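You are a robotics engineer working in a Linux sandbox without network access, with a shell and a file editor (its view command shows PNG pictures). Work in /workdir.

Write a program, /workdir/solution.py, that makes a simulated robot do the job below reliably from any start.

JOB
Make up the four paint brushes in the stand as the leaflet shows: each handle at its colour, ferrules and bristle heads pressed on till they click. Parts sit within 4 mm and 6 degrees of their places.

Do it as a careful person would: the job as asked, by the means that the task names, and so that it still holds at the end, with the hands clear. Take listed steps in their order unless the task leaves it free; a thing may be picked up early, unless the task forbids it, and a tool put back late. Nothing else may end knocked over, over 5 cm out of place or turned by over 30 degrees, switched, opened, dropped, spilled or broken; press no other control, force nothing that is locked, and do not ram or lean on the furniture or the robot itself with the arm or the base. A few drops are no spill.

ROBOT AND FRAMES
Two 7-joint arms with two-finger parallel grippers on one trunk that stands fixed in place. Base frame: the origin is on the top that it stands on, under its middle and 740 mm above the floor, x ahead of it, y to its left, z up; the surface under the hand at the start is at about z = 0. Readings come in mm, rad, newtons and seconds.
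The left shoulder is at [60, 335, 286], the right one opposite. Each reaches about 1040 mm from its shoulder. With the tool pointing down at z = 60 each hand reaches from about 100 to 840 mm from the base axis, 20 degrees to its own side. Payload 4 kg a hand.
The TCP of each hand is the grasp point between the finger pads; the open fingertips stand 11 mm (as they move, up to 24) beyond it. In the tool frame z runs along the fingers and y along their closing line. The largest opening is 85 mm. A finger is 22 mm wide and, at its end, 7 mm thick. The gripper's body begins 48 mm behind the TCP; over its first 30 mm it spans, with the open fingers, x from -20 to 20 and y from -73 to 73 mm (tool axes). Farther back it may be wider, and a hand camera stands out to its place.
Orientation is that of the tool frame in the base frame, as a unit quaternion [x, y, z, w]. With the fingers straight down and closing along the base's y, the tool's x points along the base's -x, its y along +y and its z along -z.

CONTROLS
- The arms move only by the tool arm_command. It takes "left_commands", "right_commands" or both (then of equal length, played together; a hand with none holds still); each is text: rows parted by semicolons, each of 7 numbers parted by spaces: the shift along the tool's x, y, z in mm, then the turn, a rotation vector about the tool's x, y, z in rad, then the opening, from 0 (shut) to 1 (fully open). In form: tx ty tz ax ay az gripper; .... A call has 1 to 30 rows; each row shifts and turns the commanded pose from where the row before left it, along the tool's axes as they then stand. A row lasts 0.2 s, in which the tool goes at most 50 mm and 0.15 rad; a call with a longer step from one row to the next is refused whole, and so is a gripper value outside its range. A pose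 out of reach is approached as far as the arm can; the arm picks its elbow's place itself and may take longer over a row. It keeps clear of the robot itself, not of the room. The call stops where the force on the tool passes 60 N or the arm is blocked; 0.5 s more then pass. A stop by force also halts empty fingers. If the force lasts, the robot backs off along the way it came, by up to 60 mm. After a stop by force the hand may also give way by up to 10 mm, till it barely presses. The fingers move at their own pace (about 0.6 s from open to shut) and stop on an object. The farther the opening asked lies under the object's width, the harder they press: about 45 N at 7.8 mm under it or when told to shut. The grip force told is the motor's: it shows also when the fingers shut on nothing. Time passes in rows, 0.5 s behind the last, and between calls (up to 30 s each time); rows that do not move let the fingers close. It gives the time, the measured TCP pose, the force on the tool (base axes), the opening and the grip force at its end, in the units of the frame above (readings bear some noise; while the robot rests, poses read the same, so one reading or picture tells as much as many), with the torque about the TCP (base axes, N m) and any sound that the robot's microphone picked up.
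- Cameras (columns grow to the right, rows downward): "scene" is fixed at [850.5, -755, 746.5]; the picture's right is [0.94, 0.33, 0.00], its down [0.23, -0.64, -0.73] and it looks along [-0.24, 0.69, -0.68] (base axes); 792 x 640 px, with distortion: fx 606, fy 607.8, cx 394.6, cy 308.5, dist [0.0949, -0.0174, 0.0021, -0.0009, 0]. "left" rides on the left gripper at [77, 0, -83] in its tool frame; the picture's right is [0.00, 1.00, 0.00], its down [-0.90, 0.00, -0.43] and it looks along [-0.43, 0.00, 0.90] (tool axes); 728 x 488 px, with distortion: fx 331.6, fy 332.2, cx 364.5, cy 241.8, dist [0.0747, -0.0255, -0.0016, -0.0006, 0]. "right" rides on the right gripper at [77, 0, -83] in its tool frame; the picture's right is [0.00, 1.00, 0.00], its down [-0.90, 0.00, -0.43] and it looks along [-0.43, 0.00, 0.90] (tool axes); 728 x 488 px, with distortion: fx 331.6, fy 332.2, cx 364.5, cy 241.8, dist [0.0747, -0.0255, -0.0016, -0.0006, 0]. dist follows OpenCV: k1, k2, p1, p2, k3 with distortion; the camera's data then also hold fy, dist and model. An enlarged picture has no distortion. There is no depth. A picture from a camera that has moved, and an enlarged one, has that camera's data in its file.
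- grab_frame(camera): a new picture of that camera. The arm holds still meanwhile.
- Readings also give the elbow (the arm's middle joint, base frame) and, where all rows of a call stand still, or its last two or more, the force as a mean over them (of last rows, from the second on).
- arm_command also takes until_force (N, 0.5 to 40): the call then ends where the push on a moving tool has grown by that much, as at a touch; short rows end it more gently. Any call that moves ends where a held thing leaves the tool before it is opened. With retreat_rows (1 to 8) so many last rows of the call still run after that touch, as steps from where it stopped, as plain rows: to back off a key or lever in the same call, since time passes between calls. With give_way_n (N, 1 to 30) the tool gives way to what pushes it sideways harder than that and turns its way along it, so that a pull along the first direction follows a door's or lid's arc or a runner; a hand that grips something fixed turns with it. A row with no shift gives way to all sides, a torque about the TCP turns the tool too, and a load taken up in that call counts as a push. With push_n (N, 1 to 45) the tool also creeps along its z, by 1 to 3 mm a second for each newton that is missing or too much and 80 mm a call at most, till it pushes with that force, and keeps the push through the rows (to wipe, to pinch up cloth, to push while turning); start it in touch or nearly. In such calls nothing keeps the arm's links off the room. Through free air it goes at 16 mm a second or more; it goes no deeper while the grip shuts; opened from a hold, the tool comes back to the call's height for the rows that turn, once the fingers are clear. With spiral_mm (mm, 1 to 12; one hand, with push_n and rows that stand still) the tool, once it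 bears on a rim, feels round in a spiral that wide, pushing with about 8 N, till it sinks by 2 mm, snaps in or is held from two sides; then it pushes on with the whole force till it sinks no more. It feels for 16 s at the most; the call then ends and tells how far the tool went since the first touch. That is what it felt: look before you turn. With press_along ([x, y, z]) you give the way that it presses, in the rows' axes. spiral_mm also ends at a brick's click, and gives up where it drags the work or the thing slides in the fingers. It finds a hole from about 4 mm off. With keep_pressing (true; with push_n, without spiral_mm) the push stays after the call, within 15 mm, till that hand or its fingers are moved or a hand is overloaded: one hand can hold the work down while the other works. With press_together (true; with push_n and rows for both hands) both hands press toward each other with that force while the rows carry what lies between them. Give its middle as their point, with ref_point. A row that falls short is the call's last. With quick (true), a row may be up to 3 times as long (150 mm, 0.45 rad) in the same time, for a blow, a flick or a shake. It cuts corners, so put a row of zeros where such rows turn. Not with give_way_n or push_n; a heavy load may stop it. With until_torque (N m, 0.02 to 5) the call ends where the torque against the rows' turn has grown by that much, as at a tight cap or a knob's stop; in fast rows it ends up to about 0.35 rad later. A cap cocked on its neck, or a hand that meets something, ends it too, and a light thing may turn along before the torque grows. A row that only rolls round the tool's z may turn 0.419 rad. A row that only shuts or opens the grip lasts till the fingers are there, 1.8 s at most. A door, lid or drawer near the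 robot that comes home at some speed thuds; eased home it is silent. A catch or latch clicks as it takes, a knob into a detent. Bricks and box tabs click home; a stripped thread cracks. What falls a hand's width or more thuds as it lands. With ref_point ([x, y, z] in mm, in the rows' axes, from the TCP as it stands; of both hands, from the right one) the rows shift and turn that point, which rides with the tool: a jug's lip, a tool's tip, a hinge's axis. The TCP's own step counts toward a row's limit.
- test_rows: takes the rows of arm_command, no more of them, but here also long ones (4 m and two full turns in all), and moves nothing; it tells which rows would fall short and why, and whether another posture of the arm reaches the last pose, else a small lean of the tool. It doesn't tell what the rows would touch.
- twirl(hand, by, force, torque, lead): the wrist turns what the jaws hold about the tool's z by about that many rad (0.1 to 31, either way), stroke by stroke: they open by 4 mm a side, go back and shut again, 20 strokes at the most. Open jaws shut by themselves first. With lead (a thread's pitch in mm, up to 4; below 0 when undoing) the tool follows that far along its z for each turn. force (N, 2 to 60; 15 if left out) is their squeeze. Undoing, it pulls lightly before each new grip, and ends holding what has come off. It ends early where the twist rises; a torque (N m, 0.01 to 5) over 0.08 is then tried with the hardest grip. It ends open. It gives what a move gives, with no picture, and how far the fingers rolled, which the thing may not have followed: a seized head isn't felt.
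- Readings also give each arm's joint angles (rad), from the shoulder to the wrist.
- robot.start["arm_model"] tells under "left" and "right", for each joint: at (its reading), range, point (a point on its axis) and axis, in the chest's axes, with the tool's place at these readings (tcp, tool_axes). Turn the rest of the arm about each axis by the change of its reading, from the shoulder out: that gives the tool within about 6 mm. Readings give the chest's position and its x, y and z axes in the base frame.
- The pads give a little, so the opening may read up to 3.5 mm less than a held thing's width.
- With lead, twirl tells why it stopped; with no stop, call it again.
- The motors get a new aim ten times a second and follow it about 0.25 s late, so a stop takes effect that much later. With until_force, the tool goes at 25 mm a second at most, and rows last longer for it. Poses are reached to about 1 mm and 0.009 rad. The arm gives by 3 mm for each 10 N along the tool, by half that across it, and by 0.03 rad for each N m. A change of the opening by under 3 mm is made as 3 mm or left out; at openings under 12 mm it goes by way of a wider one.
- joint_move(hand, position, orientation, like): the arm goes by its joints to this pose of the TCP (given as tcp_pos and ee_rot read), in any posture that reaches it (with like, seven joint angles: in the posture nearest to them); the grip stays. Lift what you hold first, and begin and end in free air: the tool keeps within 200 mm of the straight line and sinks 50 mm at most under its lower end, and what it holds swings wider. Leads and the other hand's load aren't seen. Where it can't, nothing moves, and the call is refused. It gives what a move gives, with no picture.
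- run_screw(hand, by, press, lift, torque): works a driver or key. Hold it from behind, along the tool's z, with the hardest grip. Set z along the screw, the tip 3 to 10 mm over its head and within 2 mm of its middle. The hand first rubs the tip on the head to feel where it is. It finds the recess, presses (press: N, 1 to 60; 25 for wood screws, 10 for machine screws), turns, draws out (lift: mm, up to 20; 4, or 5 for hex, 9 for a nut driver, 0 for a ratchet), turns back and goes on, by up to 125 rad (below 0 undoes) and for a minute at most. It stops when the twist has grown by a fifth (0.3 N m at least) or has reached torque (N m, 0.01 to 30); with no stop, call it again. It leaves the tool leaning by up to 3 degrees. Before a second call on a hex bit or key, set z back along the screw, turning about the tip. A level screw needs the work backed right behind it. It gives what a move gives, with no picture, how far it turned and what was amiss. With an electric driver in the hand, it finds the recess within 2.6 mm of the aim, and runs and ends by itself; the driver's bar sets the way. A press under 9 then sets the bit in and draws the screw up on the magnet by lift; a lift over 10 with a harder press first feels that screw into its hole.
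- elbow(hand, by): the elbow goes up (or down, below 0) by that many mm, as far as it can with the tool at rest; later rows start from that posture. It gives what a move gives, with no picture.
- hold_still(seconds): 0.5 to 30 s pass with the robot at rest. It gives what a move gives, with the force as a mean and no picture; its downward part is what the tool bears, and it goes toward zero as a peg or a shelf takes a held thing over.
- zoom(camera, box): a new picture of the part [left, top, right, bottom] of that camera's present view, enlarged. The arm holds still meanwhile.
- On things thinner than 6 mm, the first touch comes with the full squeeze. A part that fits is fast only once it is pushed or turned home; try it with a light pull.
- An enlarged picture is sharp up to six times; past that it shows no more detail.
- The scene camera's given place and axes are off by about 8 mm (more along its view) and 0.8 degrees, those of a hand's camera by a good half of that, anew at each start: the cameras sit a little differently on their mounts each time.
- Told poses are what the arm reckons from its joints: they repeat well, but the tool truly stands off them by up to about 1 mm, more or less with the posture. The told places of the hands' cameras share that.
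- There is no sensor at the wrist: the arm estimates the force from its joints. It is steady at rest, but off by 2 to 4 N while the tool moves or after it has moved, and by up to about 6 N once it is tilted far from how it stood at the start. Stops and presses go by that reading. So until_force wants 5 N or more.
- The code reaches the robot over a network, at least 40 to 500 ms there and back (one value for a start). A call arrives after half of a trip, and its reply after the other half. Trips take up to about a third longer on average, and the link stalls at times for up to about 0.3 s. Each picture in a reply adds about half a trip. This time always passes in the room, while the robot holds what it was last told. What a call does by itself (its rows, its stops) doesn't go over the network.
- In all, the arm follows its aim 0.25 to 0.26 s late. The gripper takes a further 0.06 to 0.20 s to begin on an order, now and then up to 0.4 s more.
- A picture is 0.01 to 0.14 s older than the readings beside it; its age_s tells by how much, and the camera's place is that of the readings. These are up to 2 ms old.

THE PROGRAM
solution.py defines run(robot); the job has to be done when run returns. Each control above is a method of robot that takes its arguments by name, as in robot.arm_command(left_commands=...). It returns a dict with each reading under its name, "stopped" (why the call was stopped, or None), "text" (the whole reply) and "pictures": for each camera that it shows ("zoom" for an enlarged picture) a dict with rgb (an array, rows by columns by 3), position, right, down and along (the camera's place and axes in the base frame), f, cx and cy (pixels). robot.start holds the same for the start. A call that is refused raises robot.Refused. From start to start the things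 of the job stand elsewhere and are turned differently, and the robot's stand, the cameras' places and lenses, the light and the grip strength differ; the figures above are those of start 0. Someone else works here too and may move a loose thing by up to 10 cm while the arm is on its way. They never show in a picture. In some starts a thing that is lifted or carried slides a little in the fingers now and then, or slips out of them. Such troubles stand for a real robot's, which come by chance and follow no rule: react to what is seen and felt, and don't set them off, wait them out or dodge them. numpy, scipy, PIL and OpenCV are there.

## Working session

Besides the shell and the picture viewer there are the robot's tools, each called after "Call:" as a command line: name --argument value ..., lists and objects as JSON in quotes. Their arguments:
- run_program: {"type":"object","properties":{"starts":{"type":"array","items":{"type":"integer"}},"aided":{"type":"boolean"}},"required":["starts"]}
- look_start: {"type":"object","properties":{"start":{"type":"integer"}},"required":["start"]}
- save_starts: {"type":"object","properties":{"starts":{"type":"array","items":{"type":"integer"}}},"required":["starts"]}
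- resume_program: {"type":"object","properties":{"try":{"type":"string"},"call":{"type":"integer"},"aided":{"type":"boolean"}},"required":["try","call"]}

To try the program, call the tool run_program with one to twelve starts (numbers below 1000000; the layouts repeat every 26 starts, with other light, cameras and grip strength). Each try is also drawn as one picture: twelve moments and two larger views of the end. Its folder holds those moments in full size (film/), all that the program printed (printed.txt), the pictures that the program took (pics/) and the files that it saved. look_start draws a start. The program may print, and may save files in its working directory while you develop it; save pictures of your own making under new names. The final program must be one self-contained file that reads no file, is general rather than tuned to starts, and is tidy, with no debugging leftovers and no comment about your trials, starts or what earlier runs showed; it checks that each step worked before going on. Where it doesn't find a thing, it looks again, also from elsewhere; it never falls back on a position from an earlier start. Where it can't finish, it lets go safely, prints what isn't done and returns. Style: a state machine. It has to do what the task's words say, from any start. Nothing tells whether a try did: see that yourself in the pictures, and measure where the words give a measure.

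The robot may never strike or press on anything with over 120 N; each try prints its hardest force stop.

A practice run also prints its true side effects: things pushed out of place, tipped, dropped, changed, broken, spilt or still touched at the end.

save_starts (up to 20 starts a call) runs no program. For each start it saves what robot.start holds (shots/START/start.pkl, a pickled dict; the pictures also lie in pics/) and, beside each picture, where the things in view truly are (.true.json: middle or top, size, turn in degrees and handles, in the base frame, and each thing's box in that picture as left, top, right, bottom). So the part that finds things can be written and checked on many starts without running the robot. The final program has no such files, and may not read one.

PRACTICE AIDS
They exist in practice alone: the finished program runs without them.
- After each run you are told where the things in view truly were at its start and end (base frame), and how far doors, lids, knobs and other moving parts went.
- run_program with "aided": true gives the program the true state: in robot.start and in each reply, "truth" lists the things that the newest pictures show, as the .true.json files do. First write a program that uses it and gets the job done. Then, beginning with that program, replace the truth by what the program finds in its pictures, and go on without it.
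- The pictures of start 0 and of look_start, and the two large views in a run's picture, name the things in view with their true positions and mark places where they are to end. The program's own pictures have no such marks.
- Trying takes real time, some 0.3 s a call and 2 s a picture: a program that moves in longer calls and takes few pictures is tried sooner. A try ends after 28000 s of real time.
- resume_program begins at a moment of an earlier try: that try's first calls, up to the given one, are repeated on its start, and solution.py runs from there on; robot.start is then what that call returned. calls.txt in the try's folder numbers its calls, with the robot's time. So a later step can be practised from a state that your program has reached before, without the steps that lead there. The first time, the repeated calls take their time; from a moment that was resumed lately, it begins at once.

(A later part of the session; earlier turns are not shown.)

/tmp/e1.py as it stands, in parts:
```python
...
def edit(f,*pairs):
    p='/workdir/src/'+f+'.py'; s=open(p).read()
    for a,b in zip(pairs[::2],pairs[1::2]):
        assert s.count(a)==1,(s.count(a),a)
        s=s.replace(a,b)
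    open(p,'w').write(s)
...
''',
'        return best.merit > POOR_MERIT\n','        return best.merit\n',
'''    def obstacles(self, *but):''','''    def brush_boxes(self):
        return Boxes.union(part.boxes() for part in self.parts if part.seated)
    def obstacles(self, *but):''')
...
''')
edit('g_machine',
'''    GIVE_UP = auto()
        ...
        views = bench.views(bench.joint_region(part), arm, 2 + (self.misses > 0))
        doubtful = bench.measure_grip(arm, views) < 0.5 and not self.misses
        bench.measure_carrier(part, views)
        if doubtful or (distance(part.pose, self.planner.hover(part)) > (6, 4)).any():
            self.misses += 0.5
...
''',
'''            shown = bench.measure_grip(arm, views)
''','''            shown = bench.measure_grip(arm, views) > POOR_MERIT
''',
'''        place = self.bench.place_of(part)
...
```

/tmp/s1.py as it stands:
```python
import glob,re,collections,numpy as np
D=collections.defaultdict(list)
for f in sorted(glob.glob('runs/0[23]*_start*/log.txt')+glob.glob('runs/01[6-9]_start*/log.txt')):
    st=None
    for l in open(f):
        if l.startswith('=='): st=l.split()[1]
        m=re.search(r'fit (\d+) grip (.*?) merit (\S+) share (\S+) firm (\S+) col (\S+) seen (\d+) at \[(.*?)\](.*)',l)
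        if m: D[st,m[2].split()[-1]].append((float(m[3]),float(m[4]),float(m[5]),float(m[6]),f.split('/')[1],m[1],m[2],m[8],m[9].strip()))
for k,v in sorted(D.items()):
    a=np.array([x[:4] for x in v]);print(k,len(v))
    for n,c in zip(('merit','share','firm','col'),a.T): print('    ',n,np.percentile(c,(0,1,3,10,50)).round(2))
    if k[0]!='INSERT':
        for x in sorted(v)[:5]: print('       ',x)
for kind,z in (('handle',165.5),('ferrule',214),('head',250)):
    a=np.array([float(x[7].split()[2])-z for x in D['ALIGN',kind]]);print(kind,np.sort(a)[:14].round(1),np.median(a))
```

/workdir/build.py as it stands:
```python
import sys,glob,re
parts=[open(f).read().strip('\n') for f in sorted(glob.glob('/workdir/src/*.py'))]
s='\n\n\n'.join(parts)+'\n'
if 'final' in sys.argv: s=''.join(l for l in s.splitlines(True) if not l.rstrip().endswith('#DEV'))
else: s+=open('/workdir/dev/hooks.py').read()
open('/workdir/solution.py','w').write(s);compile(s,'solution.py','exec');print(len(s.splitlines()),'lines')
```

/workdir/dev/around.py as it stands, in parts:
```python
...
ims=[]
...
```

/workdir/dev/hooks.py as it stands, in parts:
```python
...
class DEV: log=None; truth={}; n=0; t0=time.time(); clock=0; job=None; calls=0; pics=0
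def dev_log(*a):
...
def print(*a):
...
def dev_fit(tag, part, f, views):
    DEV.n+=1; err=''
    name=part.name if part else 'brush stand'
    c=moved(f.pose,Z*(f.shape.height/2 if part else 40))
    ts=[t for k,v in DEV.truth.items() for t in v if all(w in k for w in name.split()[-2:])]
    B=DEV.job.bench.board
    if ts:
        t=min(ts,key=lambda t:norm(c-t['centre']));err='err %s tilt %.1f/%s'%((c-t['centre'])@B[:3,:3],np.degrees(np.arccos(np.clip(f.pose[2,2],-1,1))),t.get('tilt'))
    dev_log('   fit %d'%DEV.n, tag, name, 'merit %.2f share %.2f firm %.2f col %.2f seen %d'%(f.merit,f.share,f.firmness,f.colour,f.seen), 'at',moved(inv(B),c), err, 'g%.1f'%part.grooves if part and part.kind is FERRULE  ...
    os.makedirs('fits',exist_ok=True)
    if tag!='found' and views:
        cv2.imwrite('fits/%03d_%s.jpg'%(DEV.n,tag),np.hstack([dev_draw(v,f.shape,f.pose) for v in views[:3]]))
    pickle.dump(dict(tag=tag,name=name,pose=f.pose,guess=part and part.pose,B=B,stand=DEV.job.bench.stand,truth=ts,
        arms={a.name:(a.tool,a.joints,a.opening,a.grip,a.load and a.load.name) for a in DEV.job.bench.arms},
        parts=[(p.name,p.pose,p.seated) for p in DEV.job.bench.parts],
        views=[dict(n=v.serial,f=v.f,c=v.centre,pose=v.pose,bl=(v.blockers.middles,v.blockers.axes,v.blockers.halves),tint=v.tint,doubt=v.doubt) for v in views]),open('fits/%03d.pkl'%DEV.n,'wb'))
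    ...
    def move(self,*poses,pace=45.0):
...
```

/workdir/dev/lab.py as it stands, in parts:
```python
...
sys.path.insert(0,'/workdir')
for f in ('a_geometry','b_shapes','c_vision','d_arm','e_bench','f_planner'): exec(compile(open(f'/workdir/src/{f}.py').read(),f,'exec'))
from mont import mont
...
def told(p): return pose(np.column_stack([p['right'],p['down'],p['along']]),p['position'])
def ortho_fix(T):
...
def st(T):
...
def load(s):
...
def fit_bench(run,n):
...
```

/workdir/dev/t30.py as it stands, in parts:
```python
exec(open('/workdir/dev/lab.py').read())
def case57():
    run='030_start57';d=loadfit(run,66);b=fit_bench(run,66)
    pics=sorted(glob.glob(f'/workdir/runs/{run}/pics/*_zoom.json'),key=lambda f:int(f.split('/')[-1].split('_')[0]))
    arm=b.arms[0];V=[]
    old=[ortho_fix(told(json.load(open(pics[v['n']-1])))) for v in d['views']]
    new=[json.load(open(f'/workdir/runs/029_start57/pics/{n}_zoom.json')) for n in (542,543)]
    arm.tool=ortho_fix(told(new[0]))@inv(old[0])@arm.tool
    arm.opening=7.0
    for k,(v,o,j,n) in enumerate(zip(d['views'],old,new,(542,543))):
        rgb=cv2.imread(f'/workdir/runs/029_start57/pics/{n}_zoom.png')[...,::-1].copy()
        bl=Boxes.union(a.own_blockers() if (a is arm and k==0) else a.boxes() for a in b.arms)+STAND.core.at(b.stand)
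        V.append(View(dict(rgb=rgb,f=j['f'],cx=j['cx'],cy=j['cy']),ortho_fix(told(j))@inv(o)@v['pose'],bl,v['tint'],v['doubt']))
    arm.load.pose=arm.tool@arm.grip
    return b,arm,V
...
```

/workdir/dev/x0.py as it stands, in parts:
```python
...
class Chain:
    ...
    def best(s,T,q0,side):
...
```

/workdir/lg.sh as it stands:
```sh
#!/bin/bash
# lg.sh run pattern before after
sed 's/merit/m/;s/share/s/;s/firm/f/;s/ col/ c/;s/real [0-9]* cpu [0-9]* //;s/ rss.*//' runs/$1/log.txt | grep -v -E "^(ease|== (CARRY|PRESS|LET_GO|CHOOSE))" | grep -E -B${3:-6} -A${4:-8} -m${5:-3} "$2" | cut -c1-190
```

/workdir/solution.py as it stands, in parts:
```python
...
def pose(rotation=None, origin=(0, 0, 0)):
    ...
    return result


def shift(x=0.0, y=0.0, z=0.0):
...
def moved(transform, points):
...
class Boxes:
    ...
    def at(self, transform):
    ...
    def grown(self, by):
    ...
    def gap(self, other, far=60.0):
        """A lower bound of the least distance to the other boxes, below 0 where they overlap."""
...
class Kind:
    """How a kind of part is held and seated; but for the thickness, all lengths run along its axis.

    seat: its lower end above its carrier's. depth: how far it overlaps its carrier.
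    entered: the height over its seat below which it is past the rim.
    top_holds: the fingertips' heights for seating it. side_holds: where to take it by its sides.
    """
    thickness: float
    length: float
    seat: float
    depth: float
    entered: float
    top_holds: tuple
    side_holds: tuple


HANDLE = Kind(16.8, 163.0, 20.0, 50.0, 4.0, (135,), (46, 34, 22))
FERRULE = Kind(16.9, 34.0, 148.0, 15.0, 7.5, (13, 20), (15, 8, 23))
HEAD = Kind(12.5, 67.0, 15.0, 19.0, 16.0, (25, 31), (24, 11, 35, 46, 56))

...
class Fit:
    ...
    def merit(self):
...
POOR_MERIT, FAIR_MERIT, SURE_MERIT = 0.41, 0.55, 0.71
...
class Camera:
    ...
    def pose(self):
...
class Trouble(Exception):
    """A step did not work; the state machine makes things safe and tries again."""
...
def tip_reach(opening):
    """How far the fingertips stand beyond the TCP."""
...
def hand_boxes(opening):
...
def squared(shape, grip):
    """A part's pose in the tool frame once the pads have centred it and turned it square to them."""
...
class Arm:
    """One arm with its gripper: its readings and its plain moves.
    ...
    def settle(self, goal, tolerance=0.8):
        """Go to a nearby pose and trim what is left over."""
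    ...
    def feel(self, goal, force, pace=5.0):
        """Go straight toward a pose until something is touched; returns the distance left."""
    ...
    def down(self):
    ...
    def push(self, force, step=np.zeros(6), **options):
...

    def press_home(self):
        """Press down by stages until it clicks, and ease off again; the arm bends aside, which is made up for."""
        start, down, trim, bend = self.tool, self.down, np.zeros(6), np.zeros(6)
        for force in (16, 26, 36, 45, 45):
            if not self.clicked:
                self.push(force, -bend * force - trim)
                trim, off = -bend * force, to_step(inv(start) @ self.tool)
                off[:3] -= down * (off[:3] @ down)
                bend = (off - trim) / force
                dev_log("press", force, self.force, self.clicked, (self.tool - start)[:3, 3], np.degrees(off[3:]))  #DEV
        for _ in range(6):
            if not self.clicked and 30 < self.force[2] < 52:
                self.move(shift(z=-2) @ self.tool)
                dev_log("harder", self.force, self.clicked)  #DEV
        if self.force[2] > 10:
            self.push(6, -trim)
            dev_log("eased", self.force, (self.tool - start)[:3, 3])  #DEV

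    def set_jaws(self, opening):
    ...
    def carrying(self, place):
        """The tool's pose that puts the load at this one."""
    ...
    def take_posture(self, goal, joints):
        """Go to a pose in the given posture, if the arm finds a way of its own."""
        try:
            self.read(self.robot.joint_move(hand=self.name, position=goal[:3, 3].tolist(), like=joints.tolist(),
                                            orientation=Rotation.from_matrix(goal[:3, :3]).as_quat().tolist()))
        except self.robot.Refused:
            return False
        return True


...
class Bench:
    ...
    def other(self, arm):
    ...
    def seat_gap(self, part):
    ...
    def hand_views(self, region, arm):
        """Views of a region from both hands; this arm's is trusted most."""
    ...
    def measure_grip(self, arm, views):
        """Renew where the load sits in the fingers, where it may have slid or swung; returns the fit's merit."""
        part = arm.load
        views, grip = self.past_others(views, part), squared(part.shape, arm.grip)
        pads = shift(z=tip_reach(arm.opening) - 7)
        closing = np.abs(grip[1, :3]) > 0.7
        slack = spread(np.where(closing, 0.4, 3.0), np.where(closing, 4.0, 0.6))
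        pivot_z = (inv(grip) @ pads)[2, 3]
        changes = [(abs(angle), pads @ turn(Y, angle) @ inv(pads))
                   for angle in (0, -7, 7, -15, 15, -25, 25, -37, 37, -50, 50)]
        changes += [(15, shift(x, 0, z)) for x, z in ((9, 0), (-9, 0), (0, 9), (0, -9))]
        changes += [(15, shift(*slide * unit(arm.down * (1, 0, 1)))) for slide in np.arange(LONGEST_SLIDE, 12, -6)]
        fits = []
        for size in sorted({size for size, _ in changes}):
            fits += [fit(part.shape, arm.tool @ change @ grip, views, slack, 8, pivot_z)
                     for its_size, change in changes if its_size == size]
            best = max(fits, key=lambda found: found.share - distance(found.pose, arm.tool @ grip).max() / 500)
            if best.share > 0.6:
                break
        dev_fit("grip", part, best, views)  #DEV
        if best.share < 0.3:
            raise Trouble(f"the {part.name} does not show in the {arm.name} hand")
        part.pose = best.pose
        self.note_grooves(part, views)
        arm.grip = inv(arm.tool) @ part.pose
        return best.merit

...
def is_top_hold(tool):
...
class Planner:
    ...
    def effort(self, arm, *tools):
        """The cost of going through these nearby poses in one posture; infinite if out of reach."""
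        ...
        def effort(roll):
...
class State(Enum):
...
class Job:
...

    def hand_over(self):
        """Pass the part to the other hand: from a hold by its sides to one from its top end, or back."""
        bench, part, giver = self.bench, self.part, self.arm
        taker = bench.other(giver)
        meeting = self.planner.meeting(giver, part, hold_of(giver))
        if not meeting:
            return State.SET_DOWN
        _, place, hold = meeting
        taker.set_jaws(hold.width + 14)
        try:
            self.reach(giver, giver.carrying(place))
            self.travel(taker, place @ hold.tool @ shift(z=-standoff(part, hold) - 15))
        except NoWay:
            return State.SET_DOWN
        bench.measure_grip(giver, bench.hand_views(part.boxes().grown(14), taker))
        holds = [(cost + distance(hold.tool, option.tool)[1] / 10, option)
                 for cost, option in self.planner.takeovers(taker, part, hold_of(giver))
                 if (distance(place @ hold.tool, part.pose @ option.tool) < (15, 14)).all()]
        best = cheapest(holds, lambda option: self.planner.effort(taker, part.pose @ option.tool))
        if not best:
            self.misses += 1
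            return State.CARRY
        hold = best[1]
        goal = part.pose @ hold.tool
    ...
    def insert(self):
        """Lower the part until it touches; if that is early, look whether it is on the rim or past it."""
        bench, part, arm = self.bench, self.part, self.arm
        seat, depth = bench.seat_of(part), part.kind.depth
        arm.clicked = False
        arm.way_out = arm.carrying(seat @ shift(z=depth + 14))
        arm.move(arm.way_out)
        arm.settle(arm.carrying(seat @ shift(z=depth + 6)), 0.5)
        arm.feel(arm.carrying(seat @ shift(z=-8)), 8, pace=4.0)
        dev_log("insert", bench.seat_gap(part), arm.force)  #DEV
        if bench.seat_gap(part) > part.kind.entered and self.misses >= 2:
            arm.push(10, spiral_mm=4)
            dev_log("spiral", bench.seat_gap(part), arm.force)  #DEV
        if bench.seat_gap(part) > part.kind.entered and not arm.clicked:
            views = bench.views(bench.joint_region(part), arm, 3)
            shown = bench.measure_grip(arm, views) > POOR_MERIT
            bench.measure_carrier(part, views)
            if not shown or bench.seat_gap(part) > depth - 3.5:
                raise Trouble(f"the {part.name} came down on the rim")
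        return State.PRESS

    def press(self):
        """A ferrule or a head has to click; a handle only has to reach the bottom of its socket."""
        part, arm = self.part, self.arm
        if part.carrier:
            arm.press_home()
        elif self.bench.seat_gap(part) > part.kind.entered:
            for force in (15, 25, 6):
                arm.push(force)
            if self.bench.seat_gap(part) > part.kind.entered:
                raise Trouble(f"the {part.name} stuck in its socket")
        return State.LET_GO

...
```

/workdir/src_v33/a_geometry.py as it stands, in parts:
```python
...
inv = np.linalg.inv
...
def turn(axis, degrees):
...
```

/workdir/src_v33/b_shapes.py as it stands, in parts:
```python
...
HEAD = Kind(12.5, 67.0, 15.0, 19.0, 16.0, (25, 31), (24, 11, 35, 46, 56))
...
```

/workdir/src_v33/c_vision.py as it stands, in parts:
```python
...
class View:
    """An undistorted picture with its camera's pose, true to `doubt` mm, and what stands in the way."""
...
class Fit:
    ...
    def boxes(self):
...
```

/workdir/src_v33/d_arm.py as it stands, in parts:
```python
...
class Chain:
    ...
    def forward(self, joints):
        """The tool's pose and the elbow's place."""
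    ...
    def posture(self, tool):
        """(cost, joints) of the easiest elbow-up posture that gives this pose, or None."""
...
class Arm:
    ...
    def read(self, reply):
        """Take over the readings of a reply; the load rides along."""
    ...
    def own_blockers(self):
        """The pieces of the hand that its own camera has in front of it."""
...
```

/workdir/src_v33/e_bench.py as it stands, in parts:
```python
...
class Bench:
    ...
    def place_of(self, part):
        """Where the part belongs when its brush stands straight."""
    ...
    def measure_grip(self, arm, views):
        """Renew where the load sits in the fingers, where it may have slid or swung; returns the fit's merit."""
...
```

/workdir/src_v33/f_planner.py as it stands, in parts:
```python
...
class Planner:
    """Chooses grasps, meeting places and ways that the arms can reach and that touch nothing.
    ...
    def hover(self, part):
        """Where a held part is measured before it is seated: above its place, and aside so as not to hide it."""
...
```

```bash
cd /workdir && python dev/around.py 033_start69 380 404 | cut -c1-700; grep -n "class Camera" -A32 src/c_vision.py | grep -n "mount\|error" ; cat > dev/t31.py <<'E'
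exec(open('/workdir/dev/lab.py').read())
def zooms(run): return sorted(glob.glob(f'/workdir/runs/{run}/pics/*_zoom.json'),key=lambda f:int(f.split('/')[-1].split('_')[0]))
def case69(ns):
    run='034_start69';P=zooms(run);err={}
    ds=[pickle.load(open(f,'rb')) for f in sorted(glob.glob(f'runs/{run}/fits/*.pkl'))]
    d=[d for d in ds if d['tag']=='found'][0]
    for name,v in zip(('left','right','scene'),d['views']): err[name]=inv(ortho_fix(told(json.load(open(P[v['n']-1])))))@v['pose'],v['tint']
    b=fit_bench(run,len(ds));arm=b.arms[0];V=[]
    for p in b.parts:
        if p.kind is not HEAD: p.pose=b.place_of(p);p.seated=True
    J=[json.load(open(f'runs/033_start69/pics/{n}_zoom.json')) for n in ns]
    arm.tool=ortho_fix(told(J[0]))@inv(arm.camera.mount);arm.opening=7.;arm.elbow=arm.chain.forward(arm.chain.posture(arm.tool)[1])[1]
    part=arm.load=b.N['narrow head'];part.pose=Planner(b).hover(part);arm.grip=inv(arm.tool)@part.pose
    for k,(j,n,c) in enumerate(zip(J,ns,('left','scene','right'))):
        rgb=cv2.imread(f'runs/033_start69/pics/{n}_zoom.png')[...,::-1].copy()
        V.append(View(dict(rgb=rgb,f=j['f'],cx=j['cx'],cy=j['cy']),ortho_fix(told(j))@err[c][0],arm.own_blockers() if k==0 else arm.boxes(),err[c][1],.2 if k==0 else .9))
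    return b,arm,V
def dev_fit(tag,part,f,views): print(tag,'merit %.2f share %.2f firm %.2f col %.2f seen %d'%(f.merit,f.share,f.firmness,f.colour,f.seen),st(inv(part.pose)@f.pose))
N=[int(f.split('/')[-1].split('_')[0]) for f in zooms('033_start69')];k=N.index(449);print(N[k-8:k+3])
for ns in eval(sys.argv[1]):
    b,arm,V=case69(ns);print(st(arm.grip@turn(X,180)));print(b.measure_grip(arm,V))
E
python dev/t31.py '[(449,450,451)]'; sed -i "s#glob.glob('runs/0\[23\]\*_start\*/log.txt')+glob.glob('runs/01\[6-9\]_start\*/log.txt')#glob.glob('runs/02[5-9]_start*/log.txt')+glob.glob('runs/03*_start*/log.txt')#; s/\[:5\]/[:0]/; /^for kind,z/,\$d" /tmp/s1.py; python /tmp/s1.py
```

```text
380 726.0 zoom | 381 732.7 arm_ | 382 736.2 arm_ | 383 737.9 elbo | 384 739.0 arm_ | 385 739.2 zoom | 386 739.5 zoom | 387 741.1 arm_ | 388 742.2 arm_ | 389 745.3 arm_ | 390 746.6 arm_ | 391 748.1 arm_ | 392 752.1 arm_ | 393 755.6 arm_ | 394 757.5 arm_ | 395 757.6 zoom | 396 758.0 zoom | 397 759.6 arm_ | 398 761.6 arm_ | 399 763.9 arm_ | 400 765.0 arm_ | 401 766.1 arm_ | 402 766.2 zoom | 403 766.5 zoom | 404 767.0 zoom
2:447-    """A camera, fixed or on an arm. error is its true pose in its told frame; tint is the board's colour in it."""
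7:452-        self.mount = inv(self.carrier) @ self.told_pose(self.lens)
8:453-        self.error = np.eye(4)
25:470-        return self.carrier @ self.mount @ self.error
[411, 412, 425, 426, 432, 433, 442, 443, 449, 450, 451]
[-15.85  -0.08  46.6  -31.83  -0.93 177.02]
grip merit 0.28 share 0.46 firm 0.29 col 0.10 seen 263 [ 0.32  0.09 -5.19  0.89  1.65 -0.2 ]
0.28238153853675757
('ALIGN', 'ferrule') 170
     merit [0.43 0.48 0.51 0.53 0.64]
     share [0.56 0.57 0.58 0.61 0.65]
     firm [0.38 0.42 0.43 0.48 0.57]
     col [0.33 0.39 0.44 0.5  0.68]
('ALIGN', 'handle') 192
     merit [0.53 0.53 0.53 0.55 0.63]
     share [0.53 0.54 0.55 0.57 0.64]
     firm [0.35 0.42 0.45 0.48 0.56]
     col [0.35 0.37 0.4  0.45 0.75]
('ALIGN', 'head') 197
     merit [0.6  0.62 0.62 0.65 0.7 ]
     share [0.7  0.71 0.73 0.75 0.79]
     firm [0.51 0.54 0.56 0.6  0.64]
     col [0.39 0.41 0.47 0.54 0.7 ]
('HAND_OVER', 'ferrule') 146
     merit [0.45 0.48 0.48 0.51 0.61]
     share [0.49 0.53 0.55 0.57 0.64]
     firm [0.28 0.31 0.38 0.41 0.51]
     col [0.32 0.33 0.37 0.47 0.72]
('HAND_OVER', 'handle') 174
     merit [0.41 0.43 0.45 0.48 0.55]
     share [0.49 0.56 0.6  0.63 0.68]
     firm [0.34 0.38 0.42 0.44 0.53]
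     col [0.15 0.16 0.18 0.22 0.43]
('HAND_OVER', 'head') 74
     merit [0.6  0.61 0.62 0.64 0.73]
     share [0.68 0.69 0.7  0.72 0.78]
     firm [0.48 0.49 0.5  0.53 0.64]
     col [0.47 0.51 0.52 0.6  0.8 ]
('INSERT', 'ferrule') 10
     merit [0.48 0.48 0.48 0.48 0.57]
     share [0.58 0.58 0.58 0.58 0.61]
     firm [0.45 0.45 0.46 0.48 0.52]
     col [0.36 0.36 0.37 0.39 0.52]
('INSERT', 'handle') 16
     merit [0.53 0.53 0.54 0.55 0.6 ]
     share [0.54 0.54 0.54 0.56 0.62]
     firm [0.45 0.45 0.45 0.46 0.52]
     col [0.43 0.43 0.43 0.45 0.7 ]
('INSERT', 'head') 7
     merit [0.72 0.72 0.72 0.72 0.75]
     share [0.75 0.75 0.75 0.75 0.76]
     firm [0.61 0.61 0.61 0.61 0.63]
     col [0.77 0.77 0.77 0.78 0.85]
```

```bash
cd /workdir && python dev/t31.py '[(442,443)]'; python dev/around.py 033_start69 385 396 >/dev/null
```

```text
[411, 412, 425, 426, 432, 433, 442, 443, 449, 450, 451]
[  -0.64    1.1    68.38    0.26   -0.43 -179.68]
grip merit 0.24 share 0.34 firm 0.26 col 0.11 seen 219 [ 1.12 -1.22 -3.3  -0.06 -3.11  0.32]
0.23586734606078172
```

View /tmp/m.png

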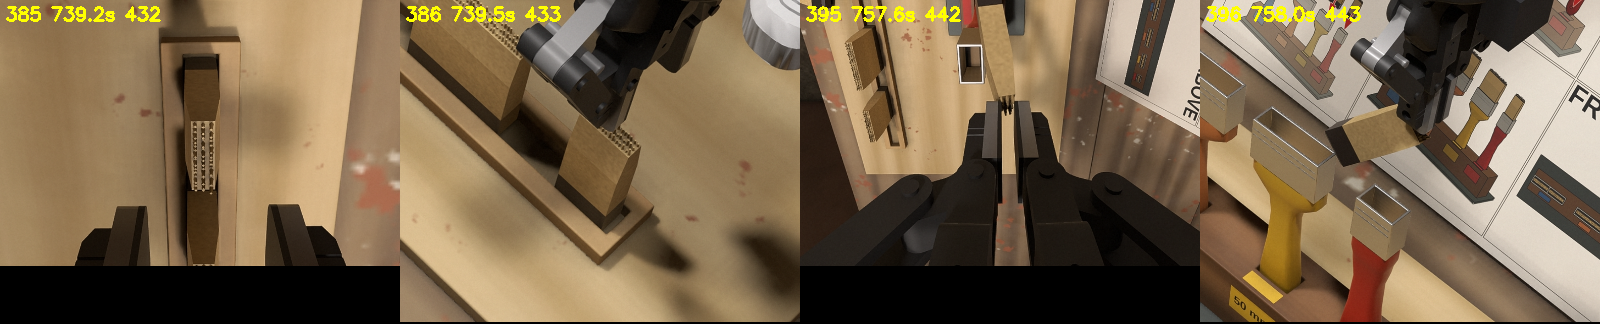

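```bash
cd /workdir && cat runs/02[5-9]_*/log.txt runs/03*/log.txt 2>/dev/null | grep "^insert" | awk '{print $2}' | sort -n | head -5 | tr '\n' ' '; sed -n '1,/^    open(p/p' /tmp/e1.py > /tmp/e2.py && cat >> /tmp/e2.py <<'E'
edit('b_shapes',
'''side_holds: where to take it by its sides.
''','''side_holds: where to take it by its sides.
    least_merit: below it, a fit of the part in the fingers is not believed.
''',
'''    side_holds: tuple
''','''    side_holds: tuple
    least_merit: float
''',
'(46, 34, 22))','(46, 34, 22), 0.4)','(15, 8, 23))','(15, 8, 23), 0.42)','(24, 11, 35, 46, 56))','(24, 11, 35, 46, 56), 0.5)')
edit('e_bench',
"""swung; returns the fit's merit.\"\"\"""","""swung; returns whether it showed.\"\"\"""",
'''        if best.share < 0.3:
            raise Trouble(f"the {part.name} does not show in the {arm.name} hand")
''','''        if best.merit < part.kind.least_merit - 0.02 * min(len(part.failures), 4):
            return False
''',
'        return best.merit\n','        return True\n')
edit('d_arm',
'''    def press_home(self):
        """Press down by stages until it clicks, and ease off again; the arm bends aside, which is made up for."""
''','''    def press_home(self, floor):
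        """Press down by stages until it clicks or the fingertips sink to the floor's height, and ease off again.

        The arm bends aside under the push, which is made up for.
        """
        def may_press():
            return not self.clicked and moved(self.tool, tip_reach(self.opening) * Z)[2] > floor

''',
'''            if not self.clicked:
                self.push(force,''','''            if may_press():
                self.push(force,''',
'if not self.clicked and 30 <','if may_press() and 30 <')
edit('g_machine',
'''        bench.measure_grip(giver, bench.hand_views(part.boxes().grown(14), taker))
''','''        if not self.sees_load(bench.hand_views(part.boxes().grown(14), taker)):
            return State.CARRY
''',
'''    def hand_over(self):
''','''    def sees_load(self, views):
        """Measure the grip; a load that twice does not show is all but out of the fingers, and gets laid down."""
        if not (shown := self.bench.measure_grip(self.arm, views)):
            print(f"The {self.part.name} does not show where the {self.arm.name} hand took it.")
            self.misses += 3
        return shown

    def hand_over(self):
''',
'''        doubtful = bench.measure_grip(arm, views) < 0.5 and not self.misses
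''','''        shown = self.sees_load(views)
''',
'if doubtful or (distance','if not shown or (distance',
'''            shown = bench.measure_grip(arm, views) > POOR_MERIT
''','''            shown = bench.measure_grip(arm, views)
''',
'''                raise Trouble(f"the {part.name} came down on the rim")
''','''                raise Trouble(f"the {part.name} came down on the rim")
        if bench.seat_gap(part) < -6 and not arm.clicked:
            raise Trouble(f"the {part.name} met nothing at its place")
''',
'arm.feel(arm.carrying(seat @ shift(z=-8)), 8, pace=4.0)','arm.feel(arm.carrying(seat @ shift(z=-9)), 8, pace=4.0)',
'            arm.press_home()\n','            arm.press_home(floor=part.level + 4)\n')
E
python /tmp/e2.py && python dev/t31.py '[(442,443),(449,450,451)]' | grep -v "^\[" ; python dev/t30.py | head -2; cat >> dev/hooks.py <<'E'
SWINGS=0
if SWINGS:
    _take=Arm.take;_s=np.random.default_rng(os.getpid());_slid=set()
    def take(self,part,width):
        if part.name in _slid or part.seated or not is_top_hold(inv(part.pose)@self.tool) or DEV.job.bench.other(self).load or _s.random()>SWINGS: return _take(self,part,width)
        _slid.add(part.name);T=self.tool;b=DEV.job.bench
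        for k in range(20):
            a=_s.choice((-1,1))*_s.uniform(40,60);L=part.kind.length
            G=part.pose@shift(np.sign(a)*(part.width/2-9),0,L-10)@turn(Y,a)@pose((inv(part.pose)@T)[:3,:3])@shift(z=-tip_reach(width))
            if DEV.job.planner.effort(self,T,G)<3 and hand_boxes(30).at(G).gap(b.obstacles(part))>5: break
        else: return _take(self,part,width)
        self.move(shift(z=35)@T);self.settle(G,2);self.set_jaws(0)
        dev_log('!!! test swing',part.name,a,self.opening)
        self.move(shift(z=70)@G);self.move(shift(z=110)@T)
        self.load,self.grip=part,squared(part.shape,inv(T)@part.pose)
    Arm.take=take
E
python build.py && sed -i 's/^SWINGS=0/SWINGS=0.8/' solution.py
```

```text
-3.66 -2.19 -2.11 -1.36 -1.18 grip merit 0.24 share 0.34 firm 0.26 col 0.11 seen 219 [ 1.12 -1.22 -3.3  -0.06 -3.11  0.32]
False
grip merit 0.28 share 0.46 firm 0.29 col 0.10 seen 263 [ 0.32  0.09 -5.19  0.89  1.65 -0.2 ]
False
grip merit 0.52 share 0.64 firm 0.57 col 0.36 seen 320
True change [  2.07  -0.74 -37.54  -1.19  -1.71  -0.54] [37.6   2.15]
2520 lines
```

Call:
run_program --starts '[1031,1021,1027]' --aided true

```text
start 1031: the program ran to its end; ended at 1249 s after 659 calls; force stops 0; side effects: none; picture: runs/035_start1031/film.png
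truly, at the start (base frame, mm): blue brush handle middle [482.0, -375.0, 17.0], turned 90.0 degrees; orange brush handle middle [482.0, -270.0, 17.0], turned 90.0 degrees; yellow brush handle middle [481.0, 240.0, 17.0], turned 90.0 degrees; red brush handle middle [481.0, 330.0, 17.0], turned 90.0 degrees; double tin ferrule middle [693.0, -439.0, 18.0], turned 158.0 degrees; twin bristle head middle [687.0, 13.0, 15.0], turned 27.0 degrees; twin bristle head middle [706.0, 97.0, 13.0], turned 77.0 degrees; wide tin ferrule middle [633.0, -265.0, 26.0], turned 90.0 degrees; wide bristle head middle [633.0, 176.0, 44.0], turned 90.0 degrees; medium tin ferrule middle [694.0, -215.0, 18.0], turned 141.0 degrees; medium bristle head middle [633.0, 262.0, 44.0], turned 90.0 degrees; narrow tin ferrule middle [562.0, -154.0, 18.0], turned 87.0 degrees; narrow bristle head middle [633.0, 330.0, 44.0], turned 90.0 degrees; brush stand middle [483.0, -15.0, 40.0], turned 90.0 degrees; brush job board middle [533.0, -15.0, 9.0], turned 90.0 degrees; brush leaflet middle [226.0, 23.0, 133.0], turned 89.0 degrees
truly, at the end (base frame, mm): blue brush handle middle [484.0, -140.0, 102.0], turned -90.0 degrees; orange brush handle middle [483.0, -40.0, 102.0], turned -90.0 degrees; yellow brush handle middle [483.0, 45.0, 102.0], turned -90.0 degrees; red brush handle middle [483.0, 113.0, 102.0], turned -90.0 degrees; double tin ferrule middle [484.0, -140.0, 185.0], turned 90.0 degrees; twin bristle head middle [484.0, -121.0, 218.0], turned 91.0 degrees; twin bristle head middle [484.0, -160.0, 218.0], turned 90.0 degrees; wide tin ferrule middle [483.0, -40.0, 185.0], turned 90.0 degrees; wide bristle head middle [483.0, -40.0, 218.0], turned -90.0 degrees; medium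 tin ferrule middle [483.0, 45.0, 185.0], turned 90.0 degrees; medium bristle head middle [483.0, 45.0, 218.0], turned 90.0 degrees; narrow tin ferrule middle [483.0, 113.0, 185.0], turned 90.0 degrees; narrow bristle head middle [483.0, 113.0, 218.0], turned -90.0 degrees; brush leaflet middle [226.0, 23.0, 133.0], turned 89.0 degrees
The wide ferrule does not show where the right hand took it.
The wide ferrule does not show where the right hand took it.
The medium head does not show where the left hand took it.
The medium head does not show where the left hand took it.
The wide head does not show where the left hand took it.
ALIGN: the left hand did not get to its place
ALIGN: the left hand did not get to its place
All four brushes are made up.

start 1021: the program ran to its end; ended at 2543 s after 1064 calls; force stops 2, the hardest at 60 N; side effects: none; picture: runs/035_start1021/film.png
truly, at the start (base frame, mm): blue brush handle middle [217.0, -181.0, 17.0], turned 45.0 degrees; orange brush handle middle [291.0, -107.0, 17.0], turned 45.0 degrees; yellow brush handle middle [652.0, 253.0, 17.0], turned 45.0 degrees; red brush handle middle [715.0, 317.0, 17.0], turned 45.0 degrees; double tin ferrule middle [373.0, -289.0, 18.0], turned -75.0 degrees; twin bristle head middle [610.0, -3.0, 44.0], turned 45.0 degrees; twin bristle head middle [694.0, -3.0, 15.0], turned 121.0 degrees; wide tin ferrule middle [413.0, -195.0, 18.0], turned 110.0 degrees; wide bristle head middle [713.0, 101.0, 44.0], turned 45.0 degrees; medium tin ferrule middle [449.0, -127.0, 18.0], turned 22.0 degrees; medium bristle head middle [774.0, 162.0, 44.0], turned 45.0 degrees; narrow tin ferrule middle [578.0, -93.0, 18.0], turned -135.0 degrees; narrow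 bristle head middle [822.0, 209.0, 44.0], turned 45.0 degrees; brush leaflet middle [243.0, 232.0, 133.0], turned 54.0 degrees; brush stand middle [472.0, 72.0, 40.0], turned 45.0 degrees; brush job board middle [508.0, 37.0, 9.0], turned 45.0 degrees
truly, at the end (base frame, mm): blue brush handle middle [366.0, 0.0, 102.0], turned -133.0 degrees; orange brush handle middle [434.0, 73.0, 102.0], turned -133.0 degrees; yellow brush handle middle [492.0, 135.0, 102.0], turned -133.0 degrees; red brush handle middle [539.0, 185.0, 102.0], turned -133.0 degrees; double tin ferrule middle [366.0, 0.0, 185.0], turned 47.0 degrees; twin bristle head middle [379.0, 14.0, 218.0], turned 47.0 degrees; twin bristle head middle [353.0, -14.0, 218.0], turned 46.0 degrees; wide tin ferrule middle [434.0, 73.0, 185.0], turned -133.0 degrees; wide bristle head middle [434.0, 73.0, 218.0], turned 46.0 degrees; medium tin ferrule middle [492.0, 135.0, 185.0], turned -134.0 degrees; medium bristle head middle [492.0, 135.0, 218.0], turned 46.0 degrees; narrow tin ferrule middle [539.0, 185.0, 185.0], turned 47.0 degrees; narrow bristle head middle [470.0, 20.0, 15.0], turned 137.0 degrees; brush leaflet middle [239.0, 227.0, 133.0], turned 54.0 degrees; brush stand middle [451.0, 91.0, 40.0], turned 47.0 degrees
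PICK: the left arm was stopped: stopped in row 2 (left hand): the arm was blocked (upper arm on something outside); the commanded pose is now the measured one
ALIGN: the narrow head slipped out of the left hand
PICK: the right hand shut to 0 mm on the narrow head, not 24
PICK: the right hand shut to 0 mm on the narrow head, not 67
PICK: the right hand shut to 0 mm on the narrow head, not 67
PICK: the right hand shut to 0 mm on the narrow head, not 67
PICK: the right hand shut to 0 mm on the narrow head, not 67
PICK: the right hand shut to 0 mm on the narrow head, not 67
PICK: the right hand shut to 5 mm on the narrow head, not 67
PICK: the right hand shut to 27 mm on the narrow head, not 67
PICK: the right hand shut to 0 mm on the narrow head, not 67
PICK: the right hand shut to 0 mm on the narrow head, not 67
PICK: the right hand shut to 0 mm on the narrow head, not 67
PICK: the right hand shut to 0 mm on the narrow head, not 67
PICK: the right hand shut to 0 mm on the narrow head, not 67
PICK: the right hand shut to 0 mm on the narrow head, not 67
PICK: the right hand shut to 0 mm on the narrow head, not 67
PICK: the right hand shut to 0 mm on the narrow head, not 67
Not home: first twin head, second twin head, wide head, medium head, narrow head

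start 1027: the program ran to its end; ended at 1204 s after 637 calls; force stops 0; side effects: none; picture: runs/035_start1027/film.png
truly, at the start (base frame, mm): blue brush handle middle [482.0, -375.0, 17.0], turned 90.0 degrees; orange brush handle middle [482.0, -270.0, 17.0], turned 90.0 degrees; yellow brush handle middle [482.0, 240.0, 17.0], turned 90.0 degrees; red brush handle middle [482.0, 330.0, 17.0], turned 90.0 degrees; double tin ferrule middle [634.0, -430.0, 18.0], turned -61.0 degrees; twin bristle head middle [633.0, 29.0, 44.0], turned 90.0 degrees; twin bristle head middle [691.0, 46.0, 15.0], turned 61.0 degrees; wide tin ferrule middle [617.0, -244.0, 18.0], turned -40.0 degrees; wide bristle head middle [633.0, 176.0, 44.0], turned 90.0 degrees; medium tin ferrule middle [677.0, -156.0, 18.0], turned -171.0 degrees; medium bristle head middle [633.0, 262.0, 44.0], turned 90.0 degrees; narrow tin ferrule middle [604.0, -85.0, 18.0], turned 3.0 degrees; narrow bristle head middle [633.0, 329.0, 44.0], turned 90.0 degrees; brush stand middle [483.0, -15.0, 40.0], turned 90.0 degrees; brush job board middle [533.0, -15.0, 9.0], turned 90.0 degrees; brush leaflet middle [194.0, -31.0, 133.0], turned 91.0 degrees
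truly, at the end (base frame, mm): blue brush handle middle [483.0, -140.0, 102.0], turned -90.0 degrees; orange brush handle middle [483.0, -40.0, 102.0], turned -90.0 degrees; yellow brush handle middle [483.0, 45.0, 102.0], turned -90.0 degrees; red brush handle middle [483.0, 113.0, 102.0], turned -90.0 degrees; double tin ferrule middle [483.0, -140.0, 185.0], turned 90.0 degrees; twin bristle head middle [483.0, -120.0, 218.0], turned 90.0 degrees; twin bristle head middle [483.0, -159.0, 218.0], turned 90.0 degrees; wide tin ferrule middle [483.0, -40.0, 185.0], turned 90.0 degrees; wide bristle head middle [483.0, -40.0, 218.0], turned 90.0 degrees; medium tin ferrule middle [483.0, 45.0, 185.0], turned 90.0 degrees; medium bristle head middle [483.0, 45.0, 218.0], turned -90.0 degrees; narrow tin ferrule middle [483.0, 113.0, 185.0], turned 90.0 degrees; narrow bristle head middle [483.0, 113.0, 218.0], turned 90.0 degrees
The medium head does not show where the left hand took it.
The medium head does not show where the left hand took it.
The second twin head does not show where the left hand took it.
The second twin head does not show where the left hand took it.
All four brushes are made up.
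```

```bash
cd /workdir; ./lg.sh 035_start1021 'was blocked' 6 5 1 | cut -c1-150; echo ....; ./lg.sh 035_start1021 'narrow head slipped' 5 24 1 | cut -c1-150; echo ....; ./lg.sh 035_start1031 'did not get' 7 1 1 | cut -c1-170
```

```text
== VERIFY wide head right clock 821 call 485
   fit 67 seated wide head m 0.68 s 0.79 f 0.67 c 0.57 seen 416 at [  0.2 -25.5 216.9] err [-0.5 -0.4 -1. ] tilt 0.2/0 
== APPROACH medium head left clock 821 call 487
   fit 68 track medium head m 0.79 s 0.80 f 0.63 c 0.94 seen 403 at [149.7 276.6  43. ] err [ 0.5 -0.5 -0.7] tilt 0.3/0 
== PICK medium head left clock 831 call 493
   > l the left upper arm leant on something, up to 29 N
   > l the left forearm leant on something, up to 39 N hardest press of base, trunk or arm so far: 38 N stopped in row 2 (left hand): the arm was bloc
!!! PICK: the left arm was stopped: stopped in row 2 (left hand): the arm was blocked (upper arm on something outside); the commanded pose is now the 
== RECOVER medium head left clock 841 call 498
   > l the left upper arm leant on something, up to 13 N hardest press of base, trunk or arm so far: 38 N
   > l the left upper arm leant on something, up to 13 N hardest press of base, trunk or arm so far: 38 N
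   > r the left upper arm leant on something, up to 13 N hardest press of base, trunk or arm so far: 38 N
....
   > l hardest press of base, trunk or arm so far: 38 N
   > l hardest press of base, trunk or arm so far: 38 N
== ALIGN narrow head left clock 857 call 510
   > l hardest press of base, trunk or arm so far: 38 N stopped in row 3 (left hand): the held thing left the tool; the commanded pose is now the meas
   > l hardest press of base, trunk or arm so far: 38 N
!!! ALIGN: the narrow head slipped out of the left hand
== RECOVER narrow head left clock 862 call 512
   > r hardest press of base, trunk or arm so far: 38 N
   > l hardest press of base, trunk or arm so far: 38 N
   > l hardest press of base, trunk or arm so far: 38 N
   fit 70 found narrow head m 0.73 s 0.79 f 0.60 c 0.92 seen 128 at [ 95.4 303.7  15.2] err [0.  1.3 0.5] tilt 90.0/90 
== APPROACH medium head right clock 864 call 517
   > l hardest press of base, trunk or arm so far: 38 N
   > r hardest press of base, trunk or arm so far: 38 N
   > r hardest press of base, trunk or arm so far: 38 N
   > r hardest press of base, trunk or arm so far: 38 N
   fit 71 track medium head m 0.79 s 0.81 f 0.63 c 0.93 seen 412 at [149.7 277.2  43.1] err [ 0.5  0.1 -0.7] tilt 0.3/0 
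== PICK medium head right clock 893 call 523
   > r hardest press of base, trunk or arm so far: 38 N
   > r hardest press of base, trunk or arm so far: 38 N
   > r hardest press of base, trunk or arm so far: 38 N
   > r hardest press of base, trunk or arm so far: 38 N
   > r hardest press of base, trunk or arm so far: 38 N
== ALIGN medium head right clock 902 call 528
   > r hardest press of base, trunk or arm so far: 38 N
   > r hardest press of base, trunk or arm so far: 38 N
   > r hardest press of base, trunk or arm so far: 38 N
   > r hardest press of base, trunk or arm so far: 38 N
   fit 72 grip medium head m 0.66 s 0.80 f 0.69 c 0.49 seen 355 at [-23.6  61.3 250.9] err [-0.1  0.1  1. ] tilt 0.7/0 
   fit 73 seated medium ferrule m 0.76 s 0.71 f 0.63 c 0.94 seen 202 at [ -0.2  59.4 184.8] err [-0.7 -0.3 -0.1] tilt 0.3/0 g6.3
....
== PICK wide head left clock 887 call 457
!!! test swing wide head 40.74 10.80
== ALIGN wide head left clock 903 call 465
   fit 73 grip wide head m 0.33 s 0.43 f 0.34 c 0.21 seen 362 at [-24.  -24.1 285.8] err [-5.9  3.9 39.7] tilt 3.7/40 
!!! The wide head does not show where the left hand took it.
   fit 74 seated wide ferrule m 0.51 s 0.60 f 0.27 c 0.66 seen 300 at [  0.6 -25.3 185.1] err [ 0.5 -0.5 -0.1] tilt 0.4/0 g2.5
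== ALIGN wide head left clock 911 call 470
!!! ALIGN: the left hand did not get to its place
== RECOVER wide head left clock 915 call 473
```

```bash
cd /workdir && ls && grep -v "hardest press" runs/035_start1021/log.txt | wc -l && grep -v "hardest press" runs/035_start1021/log.txt | grep -B12 -A6 -m3 "shut to" | cut -c1-220
```

```text
all.txt
build.py
dev
ed.py
final_v28.py
final_v33.py
lg.sh
m1.png
m2.png
mont.py
o1.txt
o2.txt
pics
runs
shots
show.py
show2.py
solution.py
src
src_v14
src_v25
src_v29
src_v33
start0
trc.sh
514
   fit 74 seated medium head merit 0.66 share 0.79 firm 0.66 col 0.53 seen 373 at [  0.1  60.  217.2] err [ 0.2 -0.4 -0.7] tilt 0.2/0 
== CHOOSE medium head right real 895 cpu 61 clock 928 call 547 rss 235
== APPROACH narrow head left real 896 cpu 61 clock 928 call 547 rss 235
   fit 75 track narrow head merit 0.81 share 0.83 firm 0.63 col 0.96 seen 323 at [ 95.1 302.8  15.4] err [-0.3  0.4  0.6] tilt 90.0/90 
== PICK narrow head left real 910 cpu 61 clock 955 call 553 rss 235
== CARRY narrow head left real 916 cpu 61 clock 963 call 557 rss 235
== HAND_OVER narrow head left real 916 cpu 61 clock 963 call 557 rss 235
== SET_DOWN narrow head left real 927 cpu 73 clock 963 call 557 rss 235
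== CHOOSE narrow head left real 964 cpu 74 clock 1001 call 563 rss 235
== APPROACH narrow head right real 964 cpu 74 clock 1001 call 563 rss 235
   fit 76 track narrow head merit 0.78 share 0.76 firm 0.59 col 0.98 seen 268 at [92.8 -0.1 15.4] err [-0.4  0.2  0.5] tilt 89.9/90 
== PICK narrow head right real 984 cpu 75 clock 1039 call 569 rss 235
!!! PICK: the right hand shut to 0 mm on the narrow head, not 24
== RECOVER narrow head right real 987 cpu 75 clock 1044 call 572 rss 235
   fit 77 found narrow head merit 0.83 share 0.87 firm 0.64 col 0.97 seen 218 at [134.8 -88.2  15.3] err [-0.3  0.4  0.3] tilt 90.0/90 
== CHOOSE narrow head right real 991 cpu 75 clock 1047 call 578 rss 235
== APPROACH narrow head right real 993 cpu 78 clock 1047 call 578 rss 235
   fit 78 track narrow head merit 0.72 share 0.79 firm 0.57 col 0.79 seen 326 at [134.9 -87.6  15.4] err [-0.2  1.   0.5] tilt 90.1/90 
== PICK narrow head right real 1000 cpu 78 clock 1059 call 583 rss 235
--
== SET_DOWN narrow head right real 2045 cpu 746 clock 1599 call 705 rss 235
== CHOOSE narrow head right real 2223 cpu 892 clock 1637 call 711 rss 235
== APPROACH narrow head left real 2226 cpu 895 clock 1637 call 711 rss 235
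   fit 86 track narrow head merit 0.78 share 0.78 firm 0.58 col 0.98 seen 314 at [91.9 -0.8 15.4] err [-0.5  0.2  0.5] tilt 89.9/90 
== PICK narrow head left real 2245 cpu 896 clock 1673 call 717 rss 235
== CARRY narrow head left real 2251 cpu 896 clock 1682 call 723 rss 235
== HAND_OVER narrow head left real 2251 cpu 896 clock 1682 call 723 rss 235
== SET_DOWN narrow head left real 2263 cpu 908 clock 1682 call 723 rss 235
== CHOOSE narrow head left real 2525 cpu 1136 clock 1720 call 729 rss 235
== APPROACH narrow head right real 2529 cpu 1140 clock 1720 call 729 rss 235
   fit 87 track narrow head merit 0.78 share 0.78 firm 0.68 col 0.88 seen 419 at [92.2 -0.4 15.5] err [0.4 1.3 0.6] tilt 90.1/90 
== PICK narrow head right real 2548 cpu 1141 clock 1757 call 735 rss 235
!!! PICK: the right hand shut to 0 mm on the narrow head, not 67
== RECOVER narrow head right real 2551 cpu 1141 clock 1761 call 738 rss 235
   fit 88 found narrow head merit 0.79 share 0.82 firm 0.69 col 0.86 seen 427 at [73.8 28.8 15.3] err [-0.2  1.5  0.4] tilt 90.1/90 
== CHOOSE narrow head right real 2557 cpu 1141 clock 1765 call 744 rss 235
== APPROACH narrow head left real 2560 cpu 1145 clock 1765 call 744 rss 235
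   fit 89 track narrow head merit 0.60 share 0.79 firm 0.57 col 0.44 seen 428 at [73.9 28.4 15.4] err [-0.2  1.1  0.5] tilt 90.0/90 
== PICK narrow head left real 2576 cpu 1145 clock 1798 call 749 rss 235
--
== APPROACH narrow head left real 2914 cpu 1442 clock 1847 call 759 rss 235
   elbow 27.72 [-31.9 -54.8  23. ] [0.2 0. ]
   fit 91 track narrow head merit 0.80 share 0.81 firm 0.62 col 0.98 seen 318 at [ 91.7 -48.8  15.5] err [-0.1  1.   0.5] tilt 90.0/90 
== PICK narrow head left real 2922 cpu 1443 clock 1859 call 765 rss 235
== CARRY narrow head left real 2929 cpu 1443 clock 1868 call 770 rss 235
== HAND_OVER narrow head left real 2929 cpu 1443 clock 1868 call 770 rss 235
== SET_DOWN narrow head left real 2940 cpu 1454 clock 1868 call 770 rss 235
== CHOOSE narrow head left real 3254 cpu 1733 clock 1906 call 776 rss 235
== APPROACH narrow head right real 3258 cpu 1736 clock 1906 call 776 rss 235
   elbow 13.73 [-5.1 28.9 10.2] [0.3 0.2]
   fit 92 track narrow head merit 0.80 share 0.78 firm 0.63 col 0.98 seen 446 at [ 92.7 -49.6  15.3] err [0.1 0.8 0.4] tilt 89.9/90 
== PICK narrow head right real 3282 cpu 1737 clock 1951 call 787 rss 235
!!! PICK: the right hand shut to 0 mm on the narrow head, not 67
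== RECOVER narrow head right real 3287 cpu 1737 clock 1958 call 792 rss 235
   fit 93 found narrow head merit 0.83 share 0.83 firm 0.68 col 0.98 seen 456 at [ 72.8 -18.8  15.3] err [0.1 0.5 0.4] tilt 90.0/90 
== CHOOSE narrow head right real 3292 cpu 1737 clock 1962 call 798 rss 235
== APPROACH narrow head right real 3295 cpu 1740 clock 1962 call 798 rss 235
   fit 94 track narrow head merit 0.78 share 0.83 firm 0.66 col 0.86 seen 340 at [ 73.  -18.7  15.3] err [0.3 0.7 0.4] tilt 90.1/90 
== PICK narrow head right real 3303 cpu 1740 clock 1974 call 804 rss 235
```

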